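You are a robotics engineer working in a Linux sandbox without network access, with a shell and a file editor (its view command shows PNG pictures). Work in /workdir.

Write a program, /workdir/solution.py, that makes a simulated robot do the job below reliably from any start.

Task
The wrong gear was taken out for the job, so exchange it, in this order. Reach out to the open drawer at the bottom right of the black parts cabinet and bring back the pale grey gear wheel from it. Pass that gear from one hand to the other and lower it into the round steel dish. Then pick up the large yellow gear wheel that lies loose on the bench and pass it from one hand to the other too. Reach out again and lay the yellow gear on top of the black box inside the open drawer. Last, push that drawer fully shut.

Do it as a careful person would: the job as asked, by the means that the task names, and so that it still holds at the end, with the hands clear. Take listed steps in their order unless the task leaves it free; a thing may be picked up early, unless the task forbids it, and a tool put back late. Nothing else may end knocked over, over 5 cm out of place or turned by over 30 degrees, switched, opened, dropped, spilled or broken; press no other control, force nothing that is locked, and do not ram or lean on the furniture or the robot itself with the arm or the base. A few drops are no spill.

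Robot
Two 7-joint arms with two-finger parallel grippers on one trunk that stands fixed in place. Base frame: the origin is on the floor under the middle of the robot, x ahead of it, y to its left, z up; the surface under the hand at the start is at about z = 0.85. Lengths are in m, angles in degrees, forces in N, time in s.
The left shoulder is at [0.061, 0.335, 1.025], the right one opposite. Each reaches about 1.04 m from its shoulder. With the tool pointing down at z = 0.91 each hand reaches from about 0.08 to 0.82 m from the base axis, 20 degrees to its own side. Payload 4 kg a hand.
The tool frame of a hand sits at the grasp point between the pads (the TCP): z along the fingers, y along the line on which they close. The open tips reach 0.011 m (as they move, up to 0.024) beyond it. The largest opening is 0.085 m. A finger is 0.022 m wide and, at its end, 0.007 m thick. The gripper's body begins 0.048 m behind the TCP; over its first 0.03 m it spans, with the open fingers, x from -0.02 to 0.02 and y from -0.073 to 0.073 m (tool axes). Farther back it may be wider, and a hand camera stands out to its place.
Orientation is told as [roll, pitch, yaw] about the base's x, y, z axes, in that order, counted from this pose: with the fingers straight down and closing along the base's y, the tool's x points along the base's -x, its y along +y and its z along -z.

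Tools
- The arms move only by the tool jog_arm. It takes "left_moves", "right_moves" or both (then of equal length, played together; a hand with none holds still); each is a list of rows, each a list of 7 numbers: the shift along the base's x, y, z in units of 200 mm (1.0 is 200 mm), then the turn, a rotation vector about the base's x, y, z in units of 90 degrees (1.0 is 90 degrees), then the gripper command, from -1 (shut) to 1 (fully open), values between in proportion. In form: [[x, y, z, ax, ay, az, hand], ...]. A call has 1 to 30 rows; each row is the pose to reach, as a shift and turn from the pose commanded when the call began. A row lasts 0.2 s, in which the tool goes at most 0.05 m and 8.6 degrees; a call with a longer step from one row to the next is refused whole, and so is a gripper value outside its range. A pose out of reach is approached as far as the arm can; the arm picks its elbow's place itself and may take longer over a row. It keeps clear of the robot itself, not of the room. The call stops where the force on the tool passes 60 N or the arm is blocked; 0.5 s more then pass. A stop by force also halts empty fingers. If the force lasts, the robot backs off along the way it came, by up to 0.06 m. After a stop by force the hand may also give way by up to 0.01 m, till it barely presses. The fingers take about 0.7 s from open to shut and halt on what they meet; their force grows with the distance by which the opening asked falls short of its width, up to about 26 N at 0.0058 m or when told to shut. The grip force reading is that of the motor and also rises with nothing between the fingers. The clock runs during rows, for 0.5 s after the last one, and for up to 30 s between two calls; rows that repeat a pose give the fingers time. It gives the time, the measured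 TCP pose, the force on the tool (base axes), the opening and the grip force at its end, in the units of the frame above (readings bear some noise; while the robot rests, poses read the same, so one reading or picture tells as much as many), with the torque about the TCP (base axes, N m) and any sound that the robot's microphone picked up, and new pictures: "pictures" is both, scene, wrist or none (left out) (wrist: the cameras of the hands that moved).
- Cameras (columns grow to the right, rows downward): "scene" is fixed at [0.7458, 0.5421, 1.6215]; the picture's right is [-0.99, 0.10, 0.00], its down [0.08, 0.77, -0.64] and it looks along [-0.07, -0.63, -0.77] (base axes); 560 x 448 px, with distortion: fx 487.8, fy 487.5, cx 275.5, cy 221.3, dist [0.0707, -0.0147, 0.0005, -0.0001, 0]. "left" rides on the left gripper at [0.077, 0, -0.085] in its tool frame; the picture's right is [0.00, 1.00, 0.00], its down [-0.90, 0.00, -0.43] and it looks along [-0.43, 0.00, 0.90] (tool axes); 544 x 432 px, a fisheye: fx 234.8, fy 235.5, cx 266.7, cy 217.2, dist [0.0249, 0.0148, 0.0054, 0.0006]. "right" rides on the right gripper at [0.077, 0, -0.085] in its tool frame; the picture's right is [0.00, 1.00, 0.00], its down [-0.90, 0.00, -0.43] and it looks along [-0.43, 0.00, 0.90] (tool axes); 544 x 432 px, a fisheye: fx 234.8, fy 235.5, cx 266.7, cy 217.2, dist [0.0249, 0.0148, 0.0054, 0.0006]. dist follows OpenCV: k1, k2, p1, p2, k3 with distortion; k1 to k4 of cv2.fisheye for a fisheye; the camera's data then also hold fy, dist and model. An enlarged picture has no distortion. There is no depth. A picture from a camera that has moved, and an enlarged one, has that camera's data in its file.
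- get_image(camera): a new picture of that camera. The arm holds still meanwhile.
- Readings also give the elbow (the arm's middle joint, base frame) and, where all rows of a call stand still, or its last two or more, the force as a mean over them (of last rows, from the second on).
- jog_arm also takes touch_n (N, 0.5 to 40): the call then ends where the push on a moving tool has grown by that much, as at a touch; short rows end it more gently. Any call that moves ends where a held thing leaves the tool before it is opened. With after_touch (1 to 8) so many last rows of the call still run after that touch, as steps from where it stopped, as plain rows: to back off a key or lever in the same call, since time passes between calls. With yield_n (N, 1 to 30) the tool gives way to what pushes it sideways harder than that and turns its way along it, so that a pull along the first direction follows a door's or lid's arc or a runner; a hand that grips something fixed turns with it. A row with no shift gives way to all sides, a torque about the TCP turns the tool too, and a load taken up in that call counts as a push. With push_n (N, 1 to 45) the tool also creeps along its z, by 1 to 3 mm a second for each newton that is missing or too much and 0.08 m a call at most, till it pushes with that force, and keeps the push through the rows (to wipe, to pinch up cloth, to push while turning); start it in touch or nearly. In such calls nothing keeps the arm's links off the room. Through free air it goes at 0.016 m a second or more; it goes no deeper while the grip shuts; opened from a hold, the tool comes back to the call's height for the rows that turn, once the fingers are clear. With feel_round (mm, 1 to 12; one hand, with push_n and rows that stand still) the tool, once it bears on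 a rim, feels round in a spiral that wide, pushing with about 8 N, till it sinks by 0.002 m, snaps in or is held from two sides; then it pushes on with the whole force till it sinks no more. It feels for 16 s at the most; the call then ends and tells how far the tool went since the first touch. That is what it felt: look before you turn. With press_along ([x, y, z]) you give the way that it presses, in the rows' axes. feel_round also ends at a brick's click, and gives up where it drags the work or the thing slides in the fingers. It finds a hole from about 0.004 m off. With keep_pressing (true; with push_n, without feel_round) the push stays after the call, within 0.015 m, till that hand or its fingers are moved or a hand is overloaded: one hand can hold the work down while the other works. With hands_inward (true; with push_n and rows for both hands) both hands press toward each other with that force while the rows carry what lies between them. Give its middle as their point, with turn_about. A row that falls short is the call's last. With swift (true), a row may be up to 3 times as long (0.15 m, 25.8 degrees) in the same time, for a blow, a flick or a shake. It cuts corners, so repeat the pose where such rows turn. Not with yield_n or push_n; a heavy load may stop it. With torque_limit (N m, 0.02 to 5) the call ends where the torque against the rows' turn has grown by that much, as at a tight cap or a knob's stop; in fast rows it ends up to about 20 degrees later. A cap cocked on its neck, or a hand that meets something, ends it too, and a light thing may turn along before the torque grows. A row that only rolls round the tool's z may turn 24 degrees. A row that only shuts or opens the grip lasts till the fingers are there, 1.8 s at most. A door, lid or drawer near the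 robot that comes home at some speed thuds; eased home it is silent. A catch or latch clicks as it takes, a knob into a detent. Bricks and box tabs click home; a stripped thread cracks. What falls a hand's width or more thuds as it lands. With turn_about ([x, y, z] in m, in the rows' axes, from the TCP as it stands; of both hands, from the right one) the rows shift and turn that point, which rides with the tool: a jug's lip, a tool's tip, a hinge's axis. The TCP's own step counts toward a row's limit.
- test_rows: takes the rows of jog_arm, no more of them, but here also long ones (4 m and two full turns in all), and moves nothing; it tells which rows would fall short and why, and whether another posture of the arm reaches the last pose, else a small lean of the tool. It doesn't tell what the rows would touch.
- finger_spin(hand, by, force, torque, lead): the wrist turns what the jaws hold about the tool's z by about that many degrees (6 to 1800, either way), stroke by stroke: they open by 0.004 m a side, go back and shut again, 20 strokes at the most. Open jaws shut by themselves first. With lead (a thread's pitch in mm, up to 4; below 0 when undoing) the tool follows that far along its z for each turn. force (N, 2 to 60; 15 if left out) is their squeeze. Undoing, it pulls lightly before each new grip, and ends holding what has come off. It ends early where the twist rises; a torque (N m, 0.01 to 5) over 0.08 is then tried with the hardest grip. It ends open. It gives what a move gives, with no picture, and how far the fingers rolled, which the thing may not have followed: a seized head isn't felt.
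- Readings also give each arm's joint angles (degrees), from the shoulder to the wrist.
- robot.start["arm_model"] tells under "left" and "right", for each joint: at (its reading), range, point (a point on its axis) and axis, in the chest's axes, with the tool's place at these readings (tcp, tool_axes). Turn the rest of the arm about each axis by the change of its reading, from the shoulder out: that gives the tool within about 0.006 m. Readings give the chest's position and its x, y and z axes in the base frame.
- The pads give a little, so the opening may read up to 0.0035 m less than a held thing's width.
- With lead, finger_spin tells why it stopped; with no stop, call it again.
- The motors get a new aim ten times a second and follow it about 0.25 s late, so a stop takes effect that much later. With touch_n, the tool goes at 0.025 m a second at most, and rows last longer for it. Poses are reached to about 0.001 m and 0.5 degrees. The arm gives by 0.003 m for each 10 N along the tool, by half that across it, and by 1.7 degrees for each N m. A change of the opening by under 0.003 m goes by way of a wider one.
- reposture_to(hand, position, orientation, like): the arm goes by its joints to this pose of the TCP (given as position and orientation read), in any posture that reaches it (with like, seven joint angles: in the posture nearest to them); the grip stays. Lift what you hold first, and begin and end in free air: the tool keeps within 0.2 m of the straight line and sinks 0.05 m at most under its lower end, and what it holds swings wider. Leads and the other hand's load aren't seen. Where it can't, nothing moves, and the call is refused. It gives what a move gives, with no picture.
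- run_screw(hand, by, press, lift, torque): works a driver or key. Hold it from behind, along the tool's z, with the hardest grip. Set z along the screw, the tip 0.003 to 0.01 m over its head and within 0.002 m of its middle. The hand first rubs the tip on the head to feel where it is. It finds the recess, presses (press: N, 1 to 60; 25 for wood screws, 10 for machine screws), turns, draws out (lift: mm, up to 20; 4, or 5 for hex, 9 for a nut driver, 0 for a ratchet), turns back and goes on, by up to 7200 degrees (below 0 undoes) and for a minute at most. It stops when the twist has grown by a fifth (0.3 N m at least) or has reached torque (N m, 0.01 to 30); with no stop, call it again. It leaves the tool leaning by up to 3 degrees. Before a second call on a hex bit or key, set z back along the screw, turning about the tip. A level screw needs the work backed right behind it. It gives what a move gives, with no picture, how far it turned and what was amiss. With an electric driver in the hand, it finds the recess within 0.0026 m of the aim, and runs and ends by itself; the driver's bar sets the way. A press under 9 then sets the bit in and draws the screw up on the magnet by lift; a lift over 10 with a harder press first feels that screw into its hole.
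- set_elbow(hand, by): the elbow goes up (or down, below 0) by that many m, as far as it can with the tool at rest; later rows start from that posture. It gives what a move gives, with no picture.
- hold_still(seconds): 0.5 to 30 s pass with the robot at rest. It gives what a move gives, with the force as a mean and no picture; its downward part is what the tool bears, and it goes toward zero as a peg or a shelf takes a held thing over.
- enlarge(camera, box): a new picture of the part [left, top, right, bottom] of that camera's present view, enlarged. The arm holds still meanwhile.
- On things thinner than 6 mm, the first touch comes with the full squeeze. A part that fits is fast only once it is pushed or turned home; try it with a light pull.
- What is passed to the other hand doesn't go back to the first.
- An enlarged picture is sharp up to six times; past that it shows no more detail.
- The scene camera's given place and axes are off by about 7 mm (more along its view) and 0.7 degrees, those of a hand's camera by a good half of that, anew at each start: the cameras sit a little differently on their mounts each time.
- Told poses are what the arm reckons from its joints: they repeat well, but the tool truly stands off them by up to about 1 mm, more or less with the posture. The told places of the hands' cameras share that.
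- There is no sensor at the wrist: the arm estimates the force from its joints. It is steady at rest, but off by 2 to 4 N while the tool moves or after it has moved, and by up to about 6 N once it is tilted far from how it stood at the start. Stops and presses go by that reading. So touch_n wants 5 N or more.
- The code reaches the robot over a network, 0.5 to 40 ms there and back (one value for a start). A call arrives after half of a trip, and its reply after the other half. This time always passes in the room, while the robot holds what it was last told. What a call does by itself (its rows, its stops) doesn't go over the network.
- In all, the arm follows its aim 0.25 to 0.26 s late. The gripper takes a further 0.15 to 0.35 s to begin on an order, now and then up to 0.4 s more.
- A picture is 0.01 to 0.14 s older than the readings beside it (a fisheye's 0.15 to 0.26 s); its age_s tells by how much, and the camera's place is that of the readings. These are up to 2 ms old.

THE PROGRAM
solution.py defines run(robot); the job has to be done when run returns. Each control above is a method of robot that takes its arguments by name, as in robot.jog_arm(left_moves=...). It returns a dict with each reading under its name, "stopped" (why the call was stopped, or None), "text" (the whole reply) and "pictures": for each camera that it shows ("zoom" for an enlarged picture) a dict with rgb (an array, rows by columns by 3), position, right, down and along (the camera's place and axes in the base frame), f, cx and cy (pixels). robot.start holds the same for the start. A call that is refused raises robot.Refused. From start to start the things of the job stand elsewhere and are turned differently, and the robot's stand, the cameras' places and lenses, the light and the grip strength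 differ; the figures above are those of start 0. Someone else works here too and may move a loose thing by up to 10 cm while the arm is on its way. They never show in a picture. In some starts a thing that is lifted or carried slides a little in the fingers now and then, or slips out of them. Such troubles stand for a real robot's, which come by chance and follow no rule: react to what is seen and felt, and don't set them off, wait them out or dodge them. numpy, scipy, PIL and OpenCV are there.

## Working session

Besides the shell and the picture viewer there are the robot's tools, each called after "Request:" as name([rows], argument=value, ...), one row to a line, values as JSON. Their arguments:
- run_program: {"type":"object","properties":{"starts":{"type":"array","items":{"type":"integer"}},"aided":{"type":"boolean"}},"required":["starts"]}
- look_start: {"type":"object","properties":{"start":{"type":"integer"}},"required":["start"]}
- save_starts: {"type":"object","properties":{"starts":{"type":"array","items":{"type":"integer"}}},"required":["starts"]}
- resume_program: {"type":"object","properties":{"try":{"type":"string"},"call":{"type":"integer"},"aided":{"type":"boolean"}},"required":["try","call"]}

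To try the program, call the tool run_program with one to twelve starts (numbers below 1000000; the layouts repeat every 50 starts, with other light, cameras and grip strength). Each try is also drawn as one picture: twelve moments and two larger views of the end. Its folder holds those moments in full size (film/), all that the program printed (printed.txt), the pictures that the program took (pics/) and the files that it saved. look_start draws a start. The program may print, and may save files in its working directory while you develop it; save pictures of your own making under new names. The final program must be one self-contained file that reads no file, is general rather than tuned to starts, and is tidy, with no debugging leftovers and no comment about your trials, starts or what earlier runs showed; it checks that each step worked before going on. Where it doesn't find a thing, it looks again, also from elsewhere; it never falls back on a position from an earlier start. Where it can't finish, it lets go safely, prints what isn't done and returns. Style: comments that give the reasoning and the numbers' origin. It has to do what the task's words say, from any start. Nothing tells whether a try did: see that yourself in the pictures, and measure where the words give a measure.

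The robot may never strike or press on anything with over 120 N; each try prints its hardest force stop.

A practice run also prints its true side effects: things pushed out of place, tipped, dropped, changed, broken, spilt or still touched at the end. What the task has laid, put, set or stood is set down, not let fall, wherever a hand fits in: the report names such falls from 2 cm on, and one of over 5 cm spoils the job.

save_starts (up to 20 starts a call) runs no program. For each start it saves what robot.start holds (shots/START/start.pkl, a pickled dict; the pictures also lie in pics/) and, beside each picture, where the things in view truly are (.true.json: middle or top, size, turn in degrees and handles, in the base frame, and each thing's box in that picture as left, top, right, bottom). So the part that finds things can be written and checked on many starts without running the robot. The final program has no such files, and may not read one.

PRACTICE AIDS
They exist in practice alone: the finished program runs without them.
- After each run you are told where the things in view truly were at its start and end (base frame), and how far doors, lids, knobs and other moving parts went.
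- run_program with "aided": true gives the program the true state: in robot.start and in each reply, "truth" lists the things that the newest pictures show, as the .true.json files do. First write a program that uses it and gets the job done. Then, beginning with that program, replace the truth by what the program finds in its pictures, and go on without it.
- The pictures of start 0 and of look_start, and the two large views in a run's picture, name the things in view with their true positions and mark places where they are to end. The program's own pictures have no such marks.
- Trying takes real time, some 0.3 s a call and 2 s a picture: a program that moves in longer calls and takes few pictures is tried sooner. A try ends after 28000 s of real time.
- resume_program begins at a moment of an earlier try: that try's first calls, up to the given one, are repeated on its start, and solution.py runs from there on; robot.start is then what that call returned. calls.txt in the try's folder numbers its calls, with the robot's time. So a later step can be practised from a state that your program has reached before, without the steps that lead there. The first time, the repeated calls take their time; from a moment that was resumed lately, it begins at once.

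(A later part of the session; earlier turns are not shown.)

Request:
run_program(starts=[202,203,204,205,206,207,208,209,210,211])

```text
start 202: the program ran to its end; ended at 335 s after 201 calls; force stops 0; side effects: none; picture: runs/037_start202/film.png
truly, at the start (base frame, m): large gear wheel middle [0.773, 0.019, 0.903], turned -90.0 degrees; parts dish middle [0.462, 0.039, 0.867], turned -15.0 degrees; large gear wheel middle [0.576, -0.098, 0.855], turned 8.0 degrees; project box middle [0.777, 0.021, 0.886], turned -90.0 degrees; bottom-row far-right drawer middle [0.803, 0.021, 0.889], slid to 0.115 (shut 0.0, open 0.118)
truly, at the end (base frame, m): large gear wheel middle [0.461, 0.038, 0.859], turned -169.0 degrees; parts dish middle [0.462, 0.039, 0.867], turned -15.0 degrees; large gear wheel middle [0.897, 0.021, 0.903], turned 101.0 degrees; project box middle [0.891, 0.022, 0.886], turned -90.0 degrees; bottom-row far-right drawer middle [0.918, 0.021, 0.889], slid to -0.0 (shut 0.0, open 0.118); sweep button middle [0.487, 0.558, 0.883], slid to -0.0 (shut 0.0, open 0.003); servo tester switch middle [0.487, 0.594, 0.882], turned to -12.0 degrees (shut -12.0, open 12.0); servo angle dial middle [0.491, 0.638, 0.889], turned to -0.0 degrees (shut -90.0, open 90.0); servo tester middle [0.515, 0.6, 0.884], turned -90.0 degrees; battery pack middle [0.541, 0.562, 0.896], turned -90.0 degrees; servo horn middle [0.549, 0.628, 0.921], turned to -0.0 degrees (shut -92.0, open 92.0); practice board middle [0.52, 0.74, 0.858], turned -86.0 degrees; jumper wire middle [0.478, 0.802, 0.852], turned -55.0 degrees; jumper wire middle [0.519, 0.829, 0.852], turned -15.0 degrees; three-way terminal block middle [0.578, 0.765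, 0.857], turned -62.0 degrees; flux brush middle [0.488, 0.875, 0.866], turned -32.0 degrees
truly, parts that move: bottom-row far-right drawer slides from 0 (shut) to 118 (open) mm: 115 at the start, -0 to 115.1 on the way, -0 at the end; sweep button slides from 0 (shut) to 3 (open) mm: -0 at the start, -0 to -0 on the way, -0 at the end; servo tester switch turns from -12 (shut) to 12 (open) degrees: -12 at the start, -12 to -12 on the way, -12 at the end; servo horn turns from -92 (shut) to 92 (open) degrees: -0 at the start, -0 to -0 on the way, -0 at the end; servo angle dial turns from -90 (shut) to 90 (open) degrees: -0 at the start, -0 to -0 on the way, -0 at the end; fifth-lowest-row far-right drawer slides from 0 (shut) to 118 (open) mm: 4 at the start, 4 to 4 on the way, 4 at the end; fourth-lowest-row far-right drawer slides from 0 (shut) to 118 (open) mm: 0 at the start, 0 to 0 on the way, 0 at the end; motors drawer slides from 0 (shut) to 118 (open) mm: 0 at the start, 0 to 0 on the way, 0 at the end
The gears are exchanged and the drawer is shut.

start 203: the program ran to its end; ended at 335 s after 198 calls; force stops 0; side effects: none; picture: runs/037_start203/film.png
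truly, at the start (base frame, m): large gear wheel middle [0.773, -0.031, 0.903], turned -90.0 degrees; parts dish middle [0.389, 0.032, 0.867], turned 155.0 degrees; large gear wheel middle [0.57, -0.094, 0.855], turned 159.0 degrees; project box middle [0.777, -0.029, 0.886], turned -90.0 degrees; bottom-row far-right drawer middle [0.803, -0.029, 0.889], slid to 0.115 (shut 0.0, open 0.118)
truly, at the end (base frame, m): large gear wheel middle [0.389, 0.034, 0.859], turned 50.0 degrees; parts dish middle [0.389, 0.032, 0.867], turned 155.0 degrees; large gear wheel middle [0.898, -0.03, 0.903], turned -110.0 degrees; project box middle [0.892, -0.029, 0.886], turned -90.0 degrees; bottom-row far-right drawer middle [0.918, -0.029, 0.889], slid to 0.0 (shut 0.0, open 0.118); servo tester switch middle [0.487, 0.544, 0.882], turned to -12.0 degrees (shut -12.0, open 12.0); servo angle dial middle [0.491, 0.588, 0.889], turned to -0.0 degrees (shut -90.0, open 90.0); sweep button middle [0.487, 0.508, 0.883], slid to -0.0 (shut 0.0, open 0.003); servo tester middle [0.515, 0.55, 0.884], turned -90.0 degrees; servo horn middle [0.549, 0.578, 0.921], turned to -0.0 degrees (shut -92.0, open 92.0); battery pack middle [0.541, 0.512, 0.896], turned -90.0 degrees; practice board middle [0.52, 0.69, 0.858], turned -86.0 degrees; flux brush middle [0.488, 0.825, 0.866], turned -32.0 degrees; three-way terminal block middle [0.578, 0.715, 0.857], turned -62.0 degrees; alcohol dispenser dish middle [0.5, 0.9, 0.95], slid to -0.0 (shut 0.0, open 0.007)
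truly, parts that move: bottom-row far-right drawer slides from 0 (shut) to 118 (open) mm: 115 at the start, -0 to 115 on the way, 0 at the end; sweep button slides from 0 (shut) to 3 (open) mm: -0 at the start, -0 to -0 on the way, -0 at the end; servo tester switch turns from -12 (shut) to 12 (open) degrees: -12 at the start, -12 to -12 on the way, -12 at the end; servo horn turns from -92 (shut) to 92 (open) degrees: -0 at the start, -0 to -0 on the way, -0 at the end; servo angle dial turns from -90 (shut) to 90 (open) degrees: -0 at the start, -0 to -0 on the way, -0 at the end; fifth-lowest-row far-right drawer slides from 0 (shut) to 118 (open) mm: 4 at the start, 4 to 4 on the way, 4 at the end; fourth-lowest-row far-right drawer slides from 0 (shut) to 118 (open) mm: 0 at the start, 0 to 0 on the way, 0 at the end; fifth-lowest-row fourth-from-left drawer slides from 0 (shut) to 118 (open) mm: 0 at the start, 0 to 0 on the way, 0 at the end
The gears are exchanged and the drawer is shut.

start 204: the program ran to its end; ended at 356 s after 203 calls; force stops 0; side effects: none; picture: runs/037_start204/film.png
truly, at the start (base frame, m): large gear wheel middle [0.823, -0.181, 0.903], turned -90.0 degrees; parts dish middle [0.402, 0.278, 0.867], turned 62.0 degrees; large gear wheel middle [0.665, -0.365, 0.855], turned -85.0 degrees; project box middle [0.827, -0.179, 0.886], turned -90.0 degrees; bottom-row far-right drawer middle [0.853, -0.179, 0.889], slid to 0.115 (shut 0.0, open 0.118); sweep button middle [0.537, 0.358, 0.883], slid to -0.0 (shut 0.0, open 0.003); battery pack middle [0.591, 0.362, 0.896], turned -90.0 degrees; servo tester switch middle [0.537, 0.394, 0.882], turned to -12.0 degrees (shut -12.0, open 12.0); servo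 tester middle [0.565, 0.4, 0.884], turned -90.0 degrees; servo horn middle [0.599, 0.428, 0.921], turned to -0.0 degrees (shut -92.0, open 92.0); servo angle dial middle [0.541, 0.438, 0.889], turned to -0.0 degrees (shut -90.0, open 90.0); jumper wire middle [0.506, 0.478, 0.852], turned 50.0 degrees
truly, at the end (base frame, m): large gear wheel middle [0.397, 0.281, 0.859], turned 91.0 degrees; parts dish middle [0.399, 0.278, 0.867], turned 63.0 degrees; large gear wheel middle [0.947, -0.178, 0.903], turned -125.0 degrees; project box middle [0.941, -0.179, 0.886], turned -90.0 degrees; bottom-row far-right drawer middle [0.968, -0.179, 0.889], slid to -0.0 (shut 0.0, open 0.118); jumper wire middle [0.506, 0.478, 0.852], turned 50.0 degrees; jumper wire middle [0.529, 0.601, 0.852], turned -55.0 degrees; servo angle dial middle [0.541, 0.438, 0.889], turned to -0.0 degrees (shut -90.0, open 90.0); flux brush middle [0.538, 0.675, 0.866], turned -32.0 degrees; alcohol dispenser dish middle [0.55, 0.75, 0.95], slid to -0.0 (shut 0.0, open 0.007); servo tester switch middle [0.537, 0.394, 0.882], turned to -12.0 degrees (shut -12.0, open 12.0); practice board middle [0.57, 0.54, 0.858], turned -86.0 degrees; jumper wire middle [0.57, 0.629, 0.852], turned -15.0 degrees; sweep button middle [0.537, 0.358, 0.883], slid to -0.0 (shut 0.0, open 0.003); alcohol dispenser middle [0.55, 0.75, 0.894], turned -90.0 degrees; servo horn middle [0.599, 0.428, 0.921], turned to -0.0 degrees (shut -92.0, open 92.0)
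truly, parts that move: bottom-row far-right drawer slides from 0 (shut) to 118 (open) mm: 115 at the start, -0 to 115 on the way, -0 at the end; sweep button slides from 0 (shut) to 3 (open) mm: -0 at the start, -0 to -0 on the way, -0 at the end; servo tester switch turns from -12 (shut) to 12 (open) degrees: -12 at the start, -12 to -12 on the way, -12 at the end; servo horn turns from -92 (shut) to 92 (open) degrees: -0 at the start, -0 to -0 on the way, -0 at the end; servo angle dial turns from -90 (shut) to 90 (open) degrees: -0 at the start, -0 to -0 on the way, -0 at the end; fifth-lowest-row fourth-from-left drawer slides from 0 (shut) to 118 (open) mm: 0 at the start, 0 to 0 on the way, 0 at the end; fourth-lowest-row fourth-from-left drawer slides from 0 (shut) to 118 (open) mm: 0 at the start, 0 to 0 on the way, 0 at the end; caps drawer slides from 0 (shut) to 118 (open) mm: 0 at the start, 0 to 0 on the way, 0 at the end
The gears are exchanged and the drawer is shut.

start 205: the program ran to its end; ended at 328 s after 187 calls; force stops 0; side effects: none; picture: runs/037_start205/film.png
truly, at the start (base frame, m): large gear wheel middle [0.773, 0.069, 0.903], turned -90.0 degrees; parts dish middle [0.464, 0.268, 0.867], turned 85.0 degrees; large gear wheel middle [0.487, -0.19, 0.855], turned 136.0 degrees; project box middle [0.777, 0.071, 0.886], turned -90.0 degrees; bottom-row far-right drawer middle [0.803, 0.071, 0.889], slid to 0.115 (shut 0.0, open 0.118)
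truly, at the end (base frame, m): large gear wheel middle [0.466, 0.268, 0.859], turned 180.0 degrees; parts dish middle [0.464, 0.268, 0.867], turned 85.0 degrees; large gear wheel middle [0.895, 0.069, 0.903], turned -133.0 degrees; project box middle [0.891, 0.07, 0.886], turned -90.0 degrees; bottom-row far-right drawer middle [0.918, 0.071, 0.889], slid to -0.0 (shut 0.0, open 0.118); sweep button middle [0.487, 0.608, 0.883], slid to -0.0 (shut 0.0, open 0.003); servo tester switch middle [0.487, 0.644, 0.882], turned to -12.0 degrees (shut -12.0, open 12.0); servo angle dial middle [0.491, 0.688, 0.889], turned to -0.0 degrees (shut -90.0, open 90.0); battery pack middle [0.541, 0.612, 0.896], turned -90.0 degrees; servo tester middle [0.515, 0.65, 0.884], turned -90.0 degrees; servo horn middle [0.549, 0.678, 0.921], turned to -0.0 degrees (shut -92.0, open 92.0); practice board middle [0.52, 0.79, 0.858], turned -86.0 degrees
truly, parts that move: bottom-row far-right drawer slides from 0 (shut) to 118 (open) mm: 115 at the start, -0 to 115.1 on the way, -0 at the end; sweep button slides from 0 (shut) to 3 (open) mm: -0 at the start, -0 to -0 on the way, -0 at the end; fifth-lowest-row fifth-from-left drawer slides from 0 (shut) to 118 (open) mm: 0 at the start, 0 to 0 on the way, 0 at the end; fourth-lowest-row fifth-from-left drawer slides from 0 (shut) to 118 (open) mm: 0 at the start, 0 to 0 on the way, 0 at the end; fifth-lowest-row sixth-from-left drawer slides from 0 (shut) to 118 (open) mm: 0 at the start, 0 to 0 on the way, 0 at the end; fourth-lowest-row sixth-from-left drawer slides from 0 (shut) to 118 (open) mm: 0 at the start, 0 to 0 on the way, 0 at the end; servos drawer slides from 0 (shut) to 118 (open) mm: 0 at the start, 0 to 0 on the way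, 0 at the end; bolts drawer slides from 0 (shut) to 118 (open) mm: 0 at the start, 0 to 0 on the way, 0 at the end
The gears are exchanged and the drawer is shut.

start 206: the program ran to its end; ended at 333 s after 187 calls; force stops 0; side effects: none; picture: runs/037_start206/film.png
truly, at the start (base frame, m): large gear wheel middle [0.773, -0.231, 0.903], turned -90.0 degrees; parts dish middle [0.49, 0.17, 0.867], turned -68.0 degrees; large gear wheel middle [0.506, -0.349, 0.855], turned -14.0 degrees; project box middle [0.777, -0.229, 0.886], turned -90.0 degrees; bottom-row far-right drawer middle [0.803, -0.229, 0.889], slid to 0.115 (shut 0.0, open 0.118); sweep button middle [0.487, 0.308, 0.883], slid to -0.0 (shut 0.0, open 0.003); battery pack middle [0.541, 0.312, 0.896], turned -90.0 degrees; servo tester switch middle [0.487, 0.344, 0.882], turned to -12.0 degrees (shut -12.0, open 12.0); servo horn middle [0.549, 0.378, 0.921], turned to -0.0 degrees (shut -92.0, open 92.0); servo tester middle [0.515, 0.35, 0.884], turned -90.0 degrees; servo angle dial middle [0.491, 0.388, 0.889], turned to -0.0 degrees (shut -90.0, open 90.0); jumper wire middle [0.456, 0.428, 0.852], turned 50.0 degrees; practice board middle [0.52, 0.49, 0.858], turned -86.0 degrees
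truly, at the end (base frame, m): large gear wheel middle [0.491, 0.169, 0.859], turned 0.0 degrees; parts dish middle [0.49, 0.17, 0.867], turned -68.0 degrees; large gear wheel middle [0.897, -0.228, 0.903], turned -82.0 degrees; project box middle [0.891, -0.229, 0.886], turned -90.0 degrees; bottom-row far-right drawer middle [0.918, -0.229, 0.889], slid to -0.0 (shut 0.0, open 0.118); alcohol dispenser dish middle [0.5, 0.7, 0.95], slid to -0.0 (shut 0.0, open 0.007); jumper wire middle [0.479, 0.551, 0.852], turned -55.0 degrees; flux brush middle [0.488, 0.625, 0.866], turned -32.0 degrees; jumper wire middle [0.456, 0.428, 0.852], turned 50.0 degrees; alcohol dispenser middle [0.5, 0.7, 0.894], turned -90.0 degrees; jumper wire middle [0.52, 0.579, 0.852], turned -15.0 degrees; practice board middle [0.52, 0.49, 0.858], turned -86.0 degrees; servo angle dial middle [0.491, 0.388, 0.889], turned to -0.0 degrees (shut -90.0, open 90.0); servo tester switch middle [0.487, 0.344, 0.882], turned to -12.0 degrees (shut -12.0, open 12.0); servo horn middle [0.549, 0.378, 0.921], turned to -0.0 degrees (shut -92.0, open 92.0); three-way terminal block middle [0.578, 0.515, 0.857], turned -62.0 degrees
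truly, parts that move: bottom-row far-right drawer slides from 0 (shut) to 118 (open) mm: 115 at the start, -0 to 115 on the way, -0 at the end; sweep button slides from 0 (shut) to 3 (open) mm: -0 at the start, -0 to -0 on the way, -0 at the end; servo tester switch turns from -12 (shut) to 12 (open) degrees: -12 at the start, -12 to -12 on the way, -12 at the end; servo horn turns from -92 (shut) to 92 (open) degrees: -0 at the start, -0 to -0 on the way, -0 at the end; servo angle dial turns from -90 (shut) to 90 (open) degrees: -0 at the start, -0 to -0 on the way, -0 at the end; fifth-lowest-row far-left drawer slides from 0 (shut) to 118 (open) mm: 0 at the start, 0 to 0 on the way, 0 at the end; alcohol dispenser dish slides from 0 (shut) to 7 (open) mm: -0 at the start, -0 to -0 on the way, -0 at the end; third-lowest-row far-right drawer slides from 0 (shut) to 118 (open) mm: 0 at the start, 0 to 0 on the way, 0 at the end
The gears are exchanged and the drawer is shut.

start 207: the program ran to its end; ended at 382 s after 228 calls; force stops 0; side effects: none; picture: runs/037_start207/film.png
truly, at the start (base frame, m): large gear wheel middle [0.823, 0.019, 0.903], turned -90.0 degrees; parts dish middle [0.516, 0.253, 0.867], turned 154.0 degrees; large gear wheel middle [0.624, -0.296, 0.855], turned 174.0 degrees; project box middle [0.827, 0.021, 0.886], turned -90.0 degrees; bottom-row far-right drawer middle [0.853, 0.021, 0.889], slid to 0.115 (shut 0.0, open 0.118); sweep button middle [0.537, 0.558, 0.883], slid to -0.0 (shut 0.0, open 0.003)
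truly, at the end (base frame, m): large gear wheel middle [0.588, 0.181, 0.859], turned 56.0 degrees; parts dish middle [0.587, 0.182, 0.867], turned 154.0 degrees; large gear wheel middle [0.946, 0.021, 0.903], turned -101.0 degrees; project box middle [0.941, 0.021, 0.886], turned -90.0 degrees; bottom-row far-right drawer middle [0.968, 0.021, 0.889], slid to -0.0 (shut 0.0, open 0.118); sweep button middle [0.537, 0.558, 0.883], slid to -0.0 (shut 0.0, open 0.003); servo tester switch middle [0.537, 0.594, 0.882], turned to -12.0 degrees (shut -12.0, open 12.0); servo angle dial middle [0.541, 0.638, 0.889], turned to -0.0 degrees (shut -90.0, open 90.0); servo tester middle [0.565, 0.6, 0.884], turned -90.0 degrees; battery pack middle [0.591, 0.562, 0.896], turned -90.0 degrees; practice board middle [0.57, 0.74, 0.858], turned -86.0 degrees
truly, parts that move: bottom-row far-right drawer slides from 0 (shut) to 118 (open) mm: 115 at the start, 0 to 115 on the way, -0 at the end; sweep button slides from 0 (shut) to 3 (open) mm: -0 at the start, -0 to -0 on the way, -0 at the end; servo tester switch turns from -12 (shut) to 12 (open) degrees: -12 at the start, -12 to -12 on the way, -12 at the end; servo angle dial turns from -90 (shut) to 90 (open) degrees: -0 at the start, -0 to -0 on the way, -0 at the end; servo horn turns from -92 (shut) to 92 (open) degrees: -0 at the start, -0 to -0 on the way, -0 at the end; fourth-lowest-row far-right drawer slides from 0 (shut) to 118 (open) mm: 0 at the start, 0 to 0 on the way, 0 at the end; fifth-lowest-row far-right drawer slides from 0 (shut) to 118 (open) mm: 4 at the start, 4 to 4 on the way, 4 at the end; third-lowest-row far-right drawer slides from 0 (shut) to 118 (open) mm: 0 at the start, 0 to 0 on the way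, 0 at the end
Looking again: the grey gear slipped from the right hand.
The gears are exchanged and the drawer is shut.

start 208: the program ran to its end; ended at 388 s after 229 calls; force stops 0; side effects: none; picture: runs/037_start208/film.png
truly, at the start (base frame, m): large gear wheel middle [0.923, 0.019, 0.903], turned -90.0 degrees; parts dish middle [0.411, 0.12, 0.867], turned 46.0 degrees; large gear wheel middle [0.649, -0.167, 0.855], turned -50.0 degrees; project box middle [0.927, 0.021, 0.886], turned -90.0 degrees; bottom-row far-right drawer middle [0.953, 0.021, 0.889], slid to 0.115 (shut 0.0, open 0.118)
truly, at the end (base frame, m): large gear wheel middle [0.411, 0.121, 0.859], turned -103.0 degrees; parts dish middle [0.411, 0.12, 0.867], turned 46.0 degrees; large gear wheel middle [1.042, 0.02, 0.903], turned 15.0 degrees; project box middle [1.042, 0.021, 0.886], turned -90.0 degrees; bottom-row far-right drawer middle [1.069, 0.021, 0.889], slid to 0.0 (shut 0.0, open 0.118); sweep button middle [0.637, 0.558, 0.883], slid to -0.0 (shut 0.0, open 0.003); servo tester switch middle [0.637, 0.594, 0.882], turned to -12.0 degrees (shut -12.0, open 12.0); servo angle dial middle [0.641, 0.638, 0.889], turned to -0.0 degrees (shut -90.0, open 90.0)
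truly, parts that move: bottom-row far-right drawer slides from 0 (shut) to 118 (open) mm: 115 at the start, -0 to 115 on the way, 0 at the end; sweep button slides from 0 (shut) to 3 (open) mm: -0 at the start, -0 to -0 on the way, -0 at the end; servo tester switch turns from -12 (shut) to 12 (open) degrees: -12 at the start, -12 to -12 on the way, -12 at the end; servo angle dial turns from -90 (shut) to 90 (open) degrees: -0 at the start, -0 to -0 on the way, -0 at the end; servo horn turns from -92 (shut) to 92 (open) degrees: -0 at the start, -0 to -0 on the way, -0 at the end; fourth-lowest-row fifth-from-left drawer slides from 0 (shut) to 118 (open) mm: 0 at the start, 0 to 0 on the way, 0 at the end; third-lowest-row centre-right drawer slides from 0 (shut) to 118 (open) mm: 0 at the start, 0 to 0 on the way, 0 at the end; fourth-lowest-row fourth-from-left drawer slides from 0 (shut) to 118 (open) mm: 0 at the start, 0 to 0 on the way, 0 at the end
Looking again: the yellow gear slipped from the left hand.
The gears are exchanged and the drawer is shut.

start 209: the program ran to its end; ended at 360 s after 216 calls; force stops 0; side effects: none; picture: runs/037_start209/film.png
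truly, at the start (base frame, m): large gear wheel middle [0.773, -0.081, 0.903], turned -90.0 degrees; parts dish middle [0.462, 0.021, 0.867], turned 78.0 degrees; large gear wheel middle [0.557, -0.374, 0.855], turned -86.0 degrees; project box middle [0.777, -0.079, 0.886], turned -90.0 degrees; bottom-row far-right drawer middle [0.803, -0.079, 0.889], slid to 0.115 (shut 0.0, open 0.118)
truly, at the end (base frame, m): large gear wheel middle [0.457, 0.023, 0.859], turned -11.0 degrees; parts dish middle [0.456, 0.022, 0.867], turned 77.0 degrees; large gear wheel middle [0.885, -0.079, 0.903], turned -15.0 degrees; project box middle [0.891, -0.079, 0.886], turned -90.0 degrees; bottom-row far-right drawer middle [0.918, -0.079, 0.889], slid to -0.0 (shut 0.0, open 0.118); servo angle dial middle [0.491, 0.538, 0.889], turned to -0.0 degrees (shut -90.0, open 90.0); servo tester switch middle [0.487, 0.494, 0.882], turned to -12.0 degrees (shut -12.0, open 12.0); sweep button middle [0.487, 0.458, 0.883], slid to -0.0 (shut 0.0, open 0.003); servo horn middle [0.549, 0.528, 0.921], turned to -0.0 degrees (shut -92.0, open 92.0); servo tester middle [0.515, 0.5, 0.884], turned -90.0 degrees; jumper wire middle [0.479, 0.701, 0.852], turned -55.0 degrees; practice board middle [0.52, 0.64, 0.858], turned -86.0 degrees; battery pack middle [0.541, 0.462, 0.896], turned -90.0 degrees; flux brush middle [0.488, 0.775, 0.866], turned -32.0 degrees; jumper wire middle [0.52, 0.729, 0.852], turned -15.0 degrees; three-way terminal block middle [0.578, 0.665, 0.857], turned -62.0 degrees
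truly, parts that move: bottom-row far-right drawer slides from 0 (shut) to 118 (open) mm: 115 at the start, -0 to 115 on the way, -0 at the end; sweep button slides from 0 (shut) to 3 (open) mm: -0 at the start, -0 to -0 on the way, -0 at the end; servo tester switch turns from -12 (shut) to 12 (open) degrees: -12 at the start, -12 to -12 on the way, -12 at the end; servo horn turns from -92 (shut) to 92 (open) degrees: -0 at the start, -0 to -0 on the way, -0 at the end; servo angle dial turns from -90 (shut) to 90 (open) degrees: -0 at the start, -0 to -0 on the way, -0 at the end; fifth-lowest-row far-right drawer slides from 0 (shut) to 118 (open) mm: 4 at the start, 4 to 4 on the way, 4 at the end; fifth-lowest-row fourth-from-left drawer slides from 0 (shut) to 118 (open) mm: 0 at the start, 0 to 0 on the way, 0 at the end; fourth-lowest-row fourth-from-left drawer slides from 0 (shut) to 118 (open) mm: 0 at the start, 0 to 0 on the way, 0 at the end
Looking again: the yellow gear slipped from the left hand.
The gears are exchanged and the drawer is shut.

start 210: the program ran to its end; ended at 402 s after 234 calls; force stops 0; side effects: none; picture: runs/037_start210/film.png
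truly, at the start (base frame, m): large gear wheel middle [0.823, -0.081, 0.903], turned -90.0 degrees; parts dish middle [0.523, 0.249, 0.867], turned 157.0 degrees; large gear wheel middle [0.703, -0.146, 0.855], turned 86.0 degrees; project box middle [0.827, -0.079, 0.886], turned -90.0 degrees; bottom-row far-right drawer middle [0.853, -0.079, 0.889], slid to 0.115 (shut 0.0, open 0.118); sweep button middle [0.537, 0.458, 0.883], slid to -0.0 (shut 0.0, open 0.003); battery pack middle [0.591, 0.462, 0.896], turned -90.0 degrees; servo tester switch middle [0.537, 0.494, 0.882], turned to -12.0 degrees (shut -12.0, open 12.0)
truly, at the end (base frame, m): large gear wheel middle [0.524, 0.248, 0.859], turned 0.0 degrees; parts dish middle [0.523, 0.248, 0.867], turned 157.0 degrees; large gear wheel middle [0.942, -0.078, 0.903], turned 169.0 degrees; project box middle [0.941, -0.079, 0.886], turned -90.0 degrees; bottom-row far-right drawer middle [0.969, -0.079, 0.889], slid to 0.0 (shut 0.0, open 0.118); servo angle dial middle [0.541, 0.538, 0.889], turned to -0.0 degrees (shut -90.0, open 90.0); servo tester switch middle [0.537, 0.494, 0.882], turned to -12.0 degrees (shut -12.0, open 12.0); sweep button middle [0.537, 0.458, 0.883], slid to -0.0 (shut 0.0, open 0.003); servo tester middle [0.565, 0.5, 0.884], turned -90.0 degrees; jumper wire middle [0.529, 0.701, 0.852], turned -55.0 degrees; servo horn middle [0.599, 0.528, 0.921], turned to -0.0 degrees (shut -92.0, open 92.0); practice board middle [0.57, 0.64, 0.858], turned -86.0 degrees; battery pack middle [0.591, 0.462, 0.896], turned -90.0 degrees; flux brush middle [0.538, 0.775, 0.866], turned -32.0 degrees; jumper wire middle [0.57, 0.729, 0.852], turned -15.0 degrees; alcohol dispenser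 dish middle [0.55, 0.85, 0.95], slid to -0.0 (shut 0.0, open 0.007)
truly, parts that move: bottom-row far-right drawer slides from 0 (shut) to 118 (open) mm: 115 at the start, -0 to 115 on the way, 0 at the end; sweep button slides from 0 (shut) to 3 (open) mm: -0 at the start, -0 to -0 on the way, -0 at the end; servo tester switch turns from -12 (shut) to 12 (open) degrees: -12 at the start, -12 to -12 on the way, -12 at the end; servo horn turns from -92 (shut) to 92 (open) degrees: -0 at the start, -0 to -0 on the way, -0 at the end; servo angle dial turns from -90 (shut) to 90 (open) degrees: -0 at the start, -0 to -0 on the way, -0 at the end; alcohol dispenser dish slides from 0 (shut) to 7 (open) mm: -0 at the start, -0 to -0 on the way, -0 at the end; third-lowest-row far-right drawer slides from 0 (shut) to 118 (open) mm: 0 at the start, 0 to 0 on the way, 0 at the end; fourth-lowest-row far-right drawer slides from 0 (shut) to 118 (open) mm: 0 at the start, 0 to 0 on the way, 0 at the end
Looking again: the yellow gear isn't where it was seen.
Looking again: the yellow gear slipped from the left hand.
The gears are exchanged and the drawer is shut.

start 211: the program ran to its end; ended at 322 s after 187 calls; force stops 0; side effects: none; picture: runs/037_start211/film.png
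truly, at the start (base frame, m): large gear wheel middle [0.773, -0.031, 0.903], turned -90.0 degrees; parts dish middle [0.524, 0.056, 0.867], turned 148.0 degrees; large gear wheel middle [0.497, -0.341, 0.855], turned 163.0 degrees; project box middle [0.777, -0.029, 0.886], turned -90.0 degrees; bottom-row far-right drawer middle [0.803, -0.029, 0.889], slid to 0.115 (shut 0.0, open 0.118); sweep button middle [0.487, 0.508, 0.883], slid to -0.0 (shut 0.0, open 0.003); battery pack middle [0.541, 0.512, 0.896], turned -90.0 degrees
truly, at the end (base frame, m): large gear wheel middle [0.525, 0.055, 0.859], turned -1.0 degrees; parts dish middle [0.524, 0.056, 0.867], turned 148.0 degrees; large gear wheel middle [0.891, -0.032, 0.903], turned -103.0 degrees; project box middle [0.89, -0.03, 0.886], turned -90.0 degrees; bottom-row far-right drawer middle [0.918, -0.029, 0.889], slid to -0.0 (shut 0.0, open 0.118); servo tester switch middle [0.487, 0.544, 0.882], turned to -12.0 degrees (shut -12.0, open 12.0); servo angle dial middle [0.491, 0.588, 0.889], turned to -0.0 degrees (shut -90.0, open 90.0); sweep button middle [0.487, 0.508, 0.883], slid to -0.0 (shut 0.0, open 0.003); servo tester middle [0.515, 0.55, 0.884], turned -90.0 degrees; servo horn middle [0.549, 0.578, 0.921], turned to -0.0 degrees (shut -92.0, open 92.0); battery pack middle [0.541, 0.512, 0.896], turned -90.0 degrees; practice board middle [0.52, 0.69, 0.858], turned -86.0 degrees; jumper wire middle [0.479, 0.751, 0.852], turned -55.0 degrees; flux brush middle [0.488, 0.825, 0.866], turned -32.0 degrees; jumper wire middle [0.52, 0.779, 0.852], turned -15.0 degrees; three-way terminal block middle [0.578, 0.715, 0.857], turned -62.0 degrees
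truly, parts that move: bottom-row far-right drawer slides from 0 (shut) to 118 (open) mm: 115 at the start, -0 to 115 on the way, -0 at the end; sweep button slides from 0 (shut) to 3 (open) mm: -0 at the start, -0 to -0 on the way, -0 at the end; servo tester switch turns from -12 (shut) to 12 (open) degrees: -12 at the start, -12 to -12 on the way, -12 at the end; servo horn turns from -92 (shut) to 92 (open) degrees: -0 at the start, -0 to -0 on the way, -0 at the end; servo angle dial turns from -90 (shut) to 90 (open) degrees: -0 at the start, -0 to -0 on the way, -0 at the end; fifth-lowest-row far-right drawer slides from 0 (shut) to 118 (open) mm: 4 at the start, 4 to 4 on the way, 4 at the end; fourth-lowest-row far-right drawer slides from 0 (shut) to 118 (open) mm: 0 at the start, 0 to 0 on the way, 0 at the end; fifth-lowest-row fourth-from-left drawer slides from 0 (shut) to 118 (open) mm: 0 at the start, 0 to 0 on the way, 0 at the end
The gears are exchanged and the drawer is shut.
```

View /workdir/runs/037_start207/film.png

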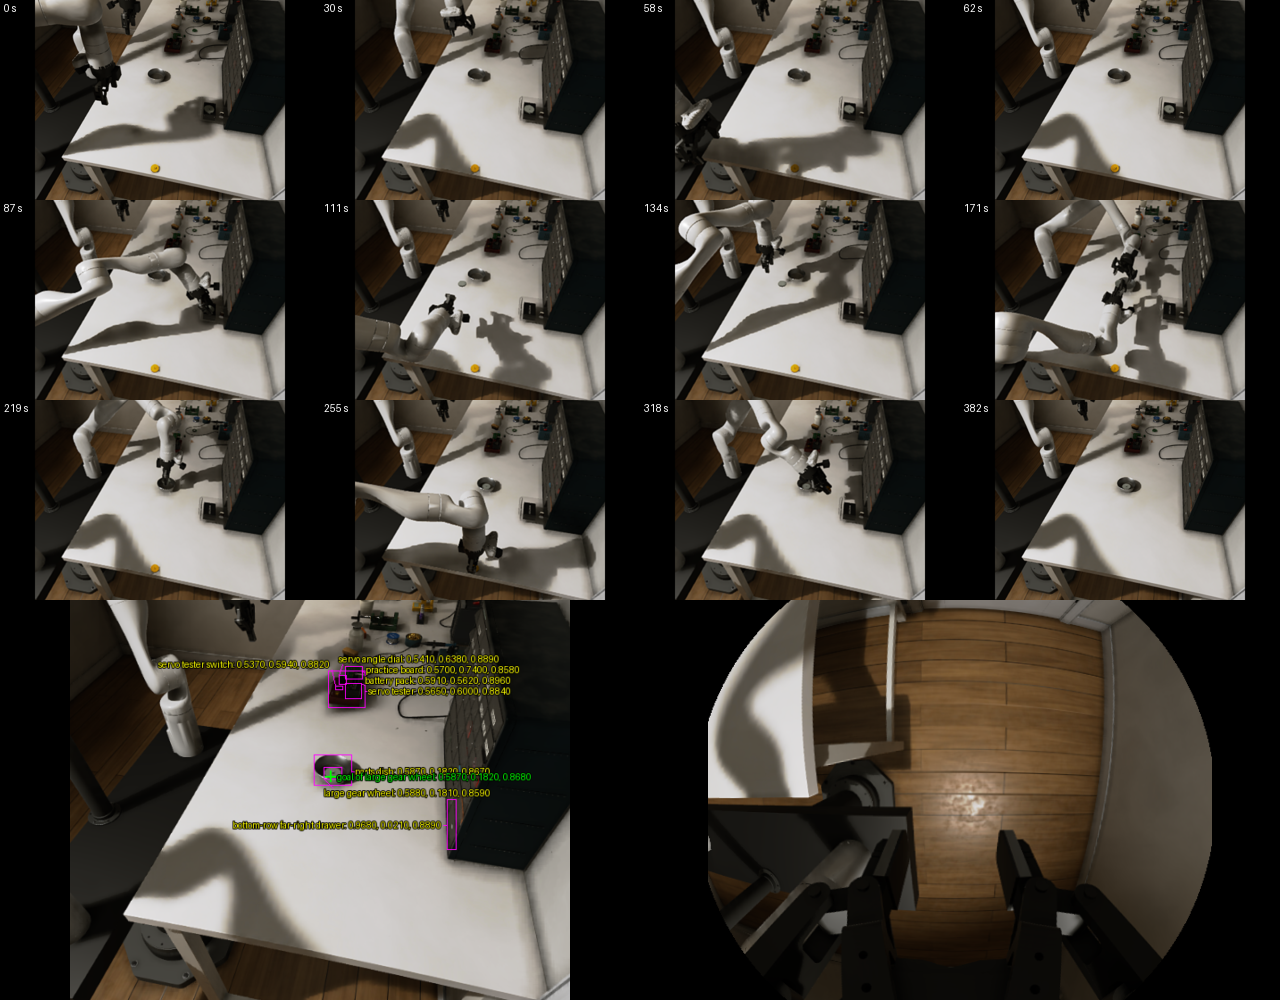

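View /workdir/runs/037_start209/film.png

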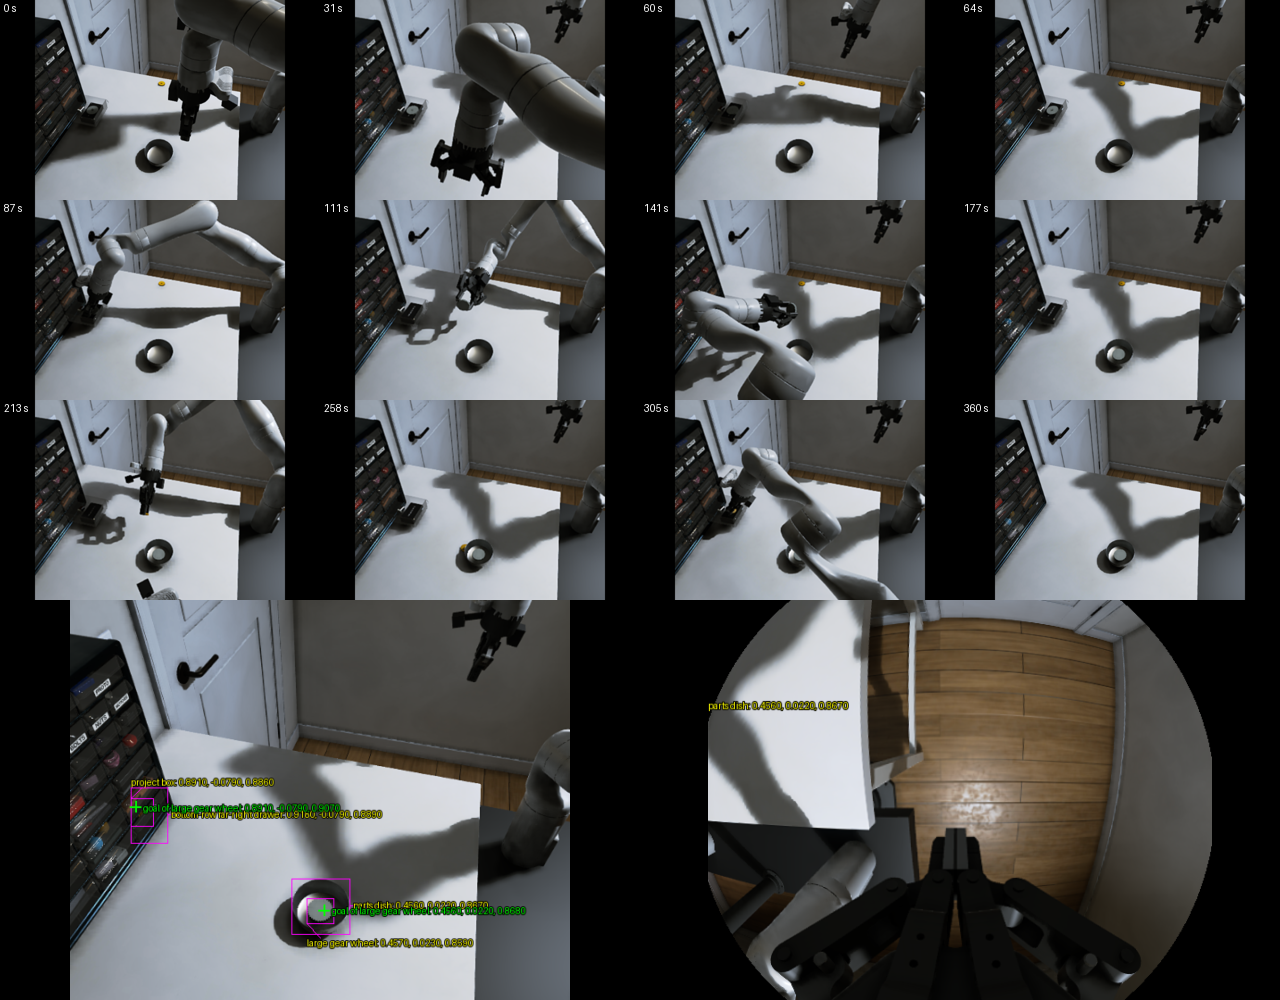

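```bash
cd /workdir && cp solution.py good_037.py && mkdir -p dev_037 && cp dev/*.py dev_037/ && cmp solution.py runs/037_start207/solution.py && echo same
```

```text
same
```

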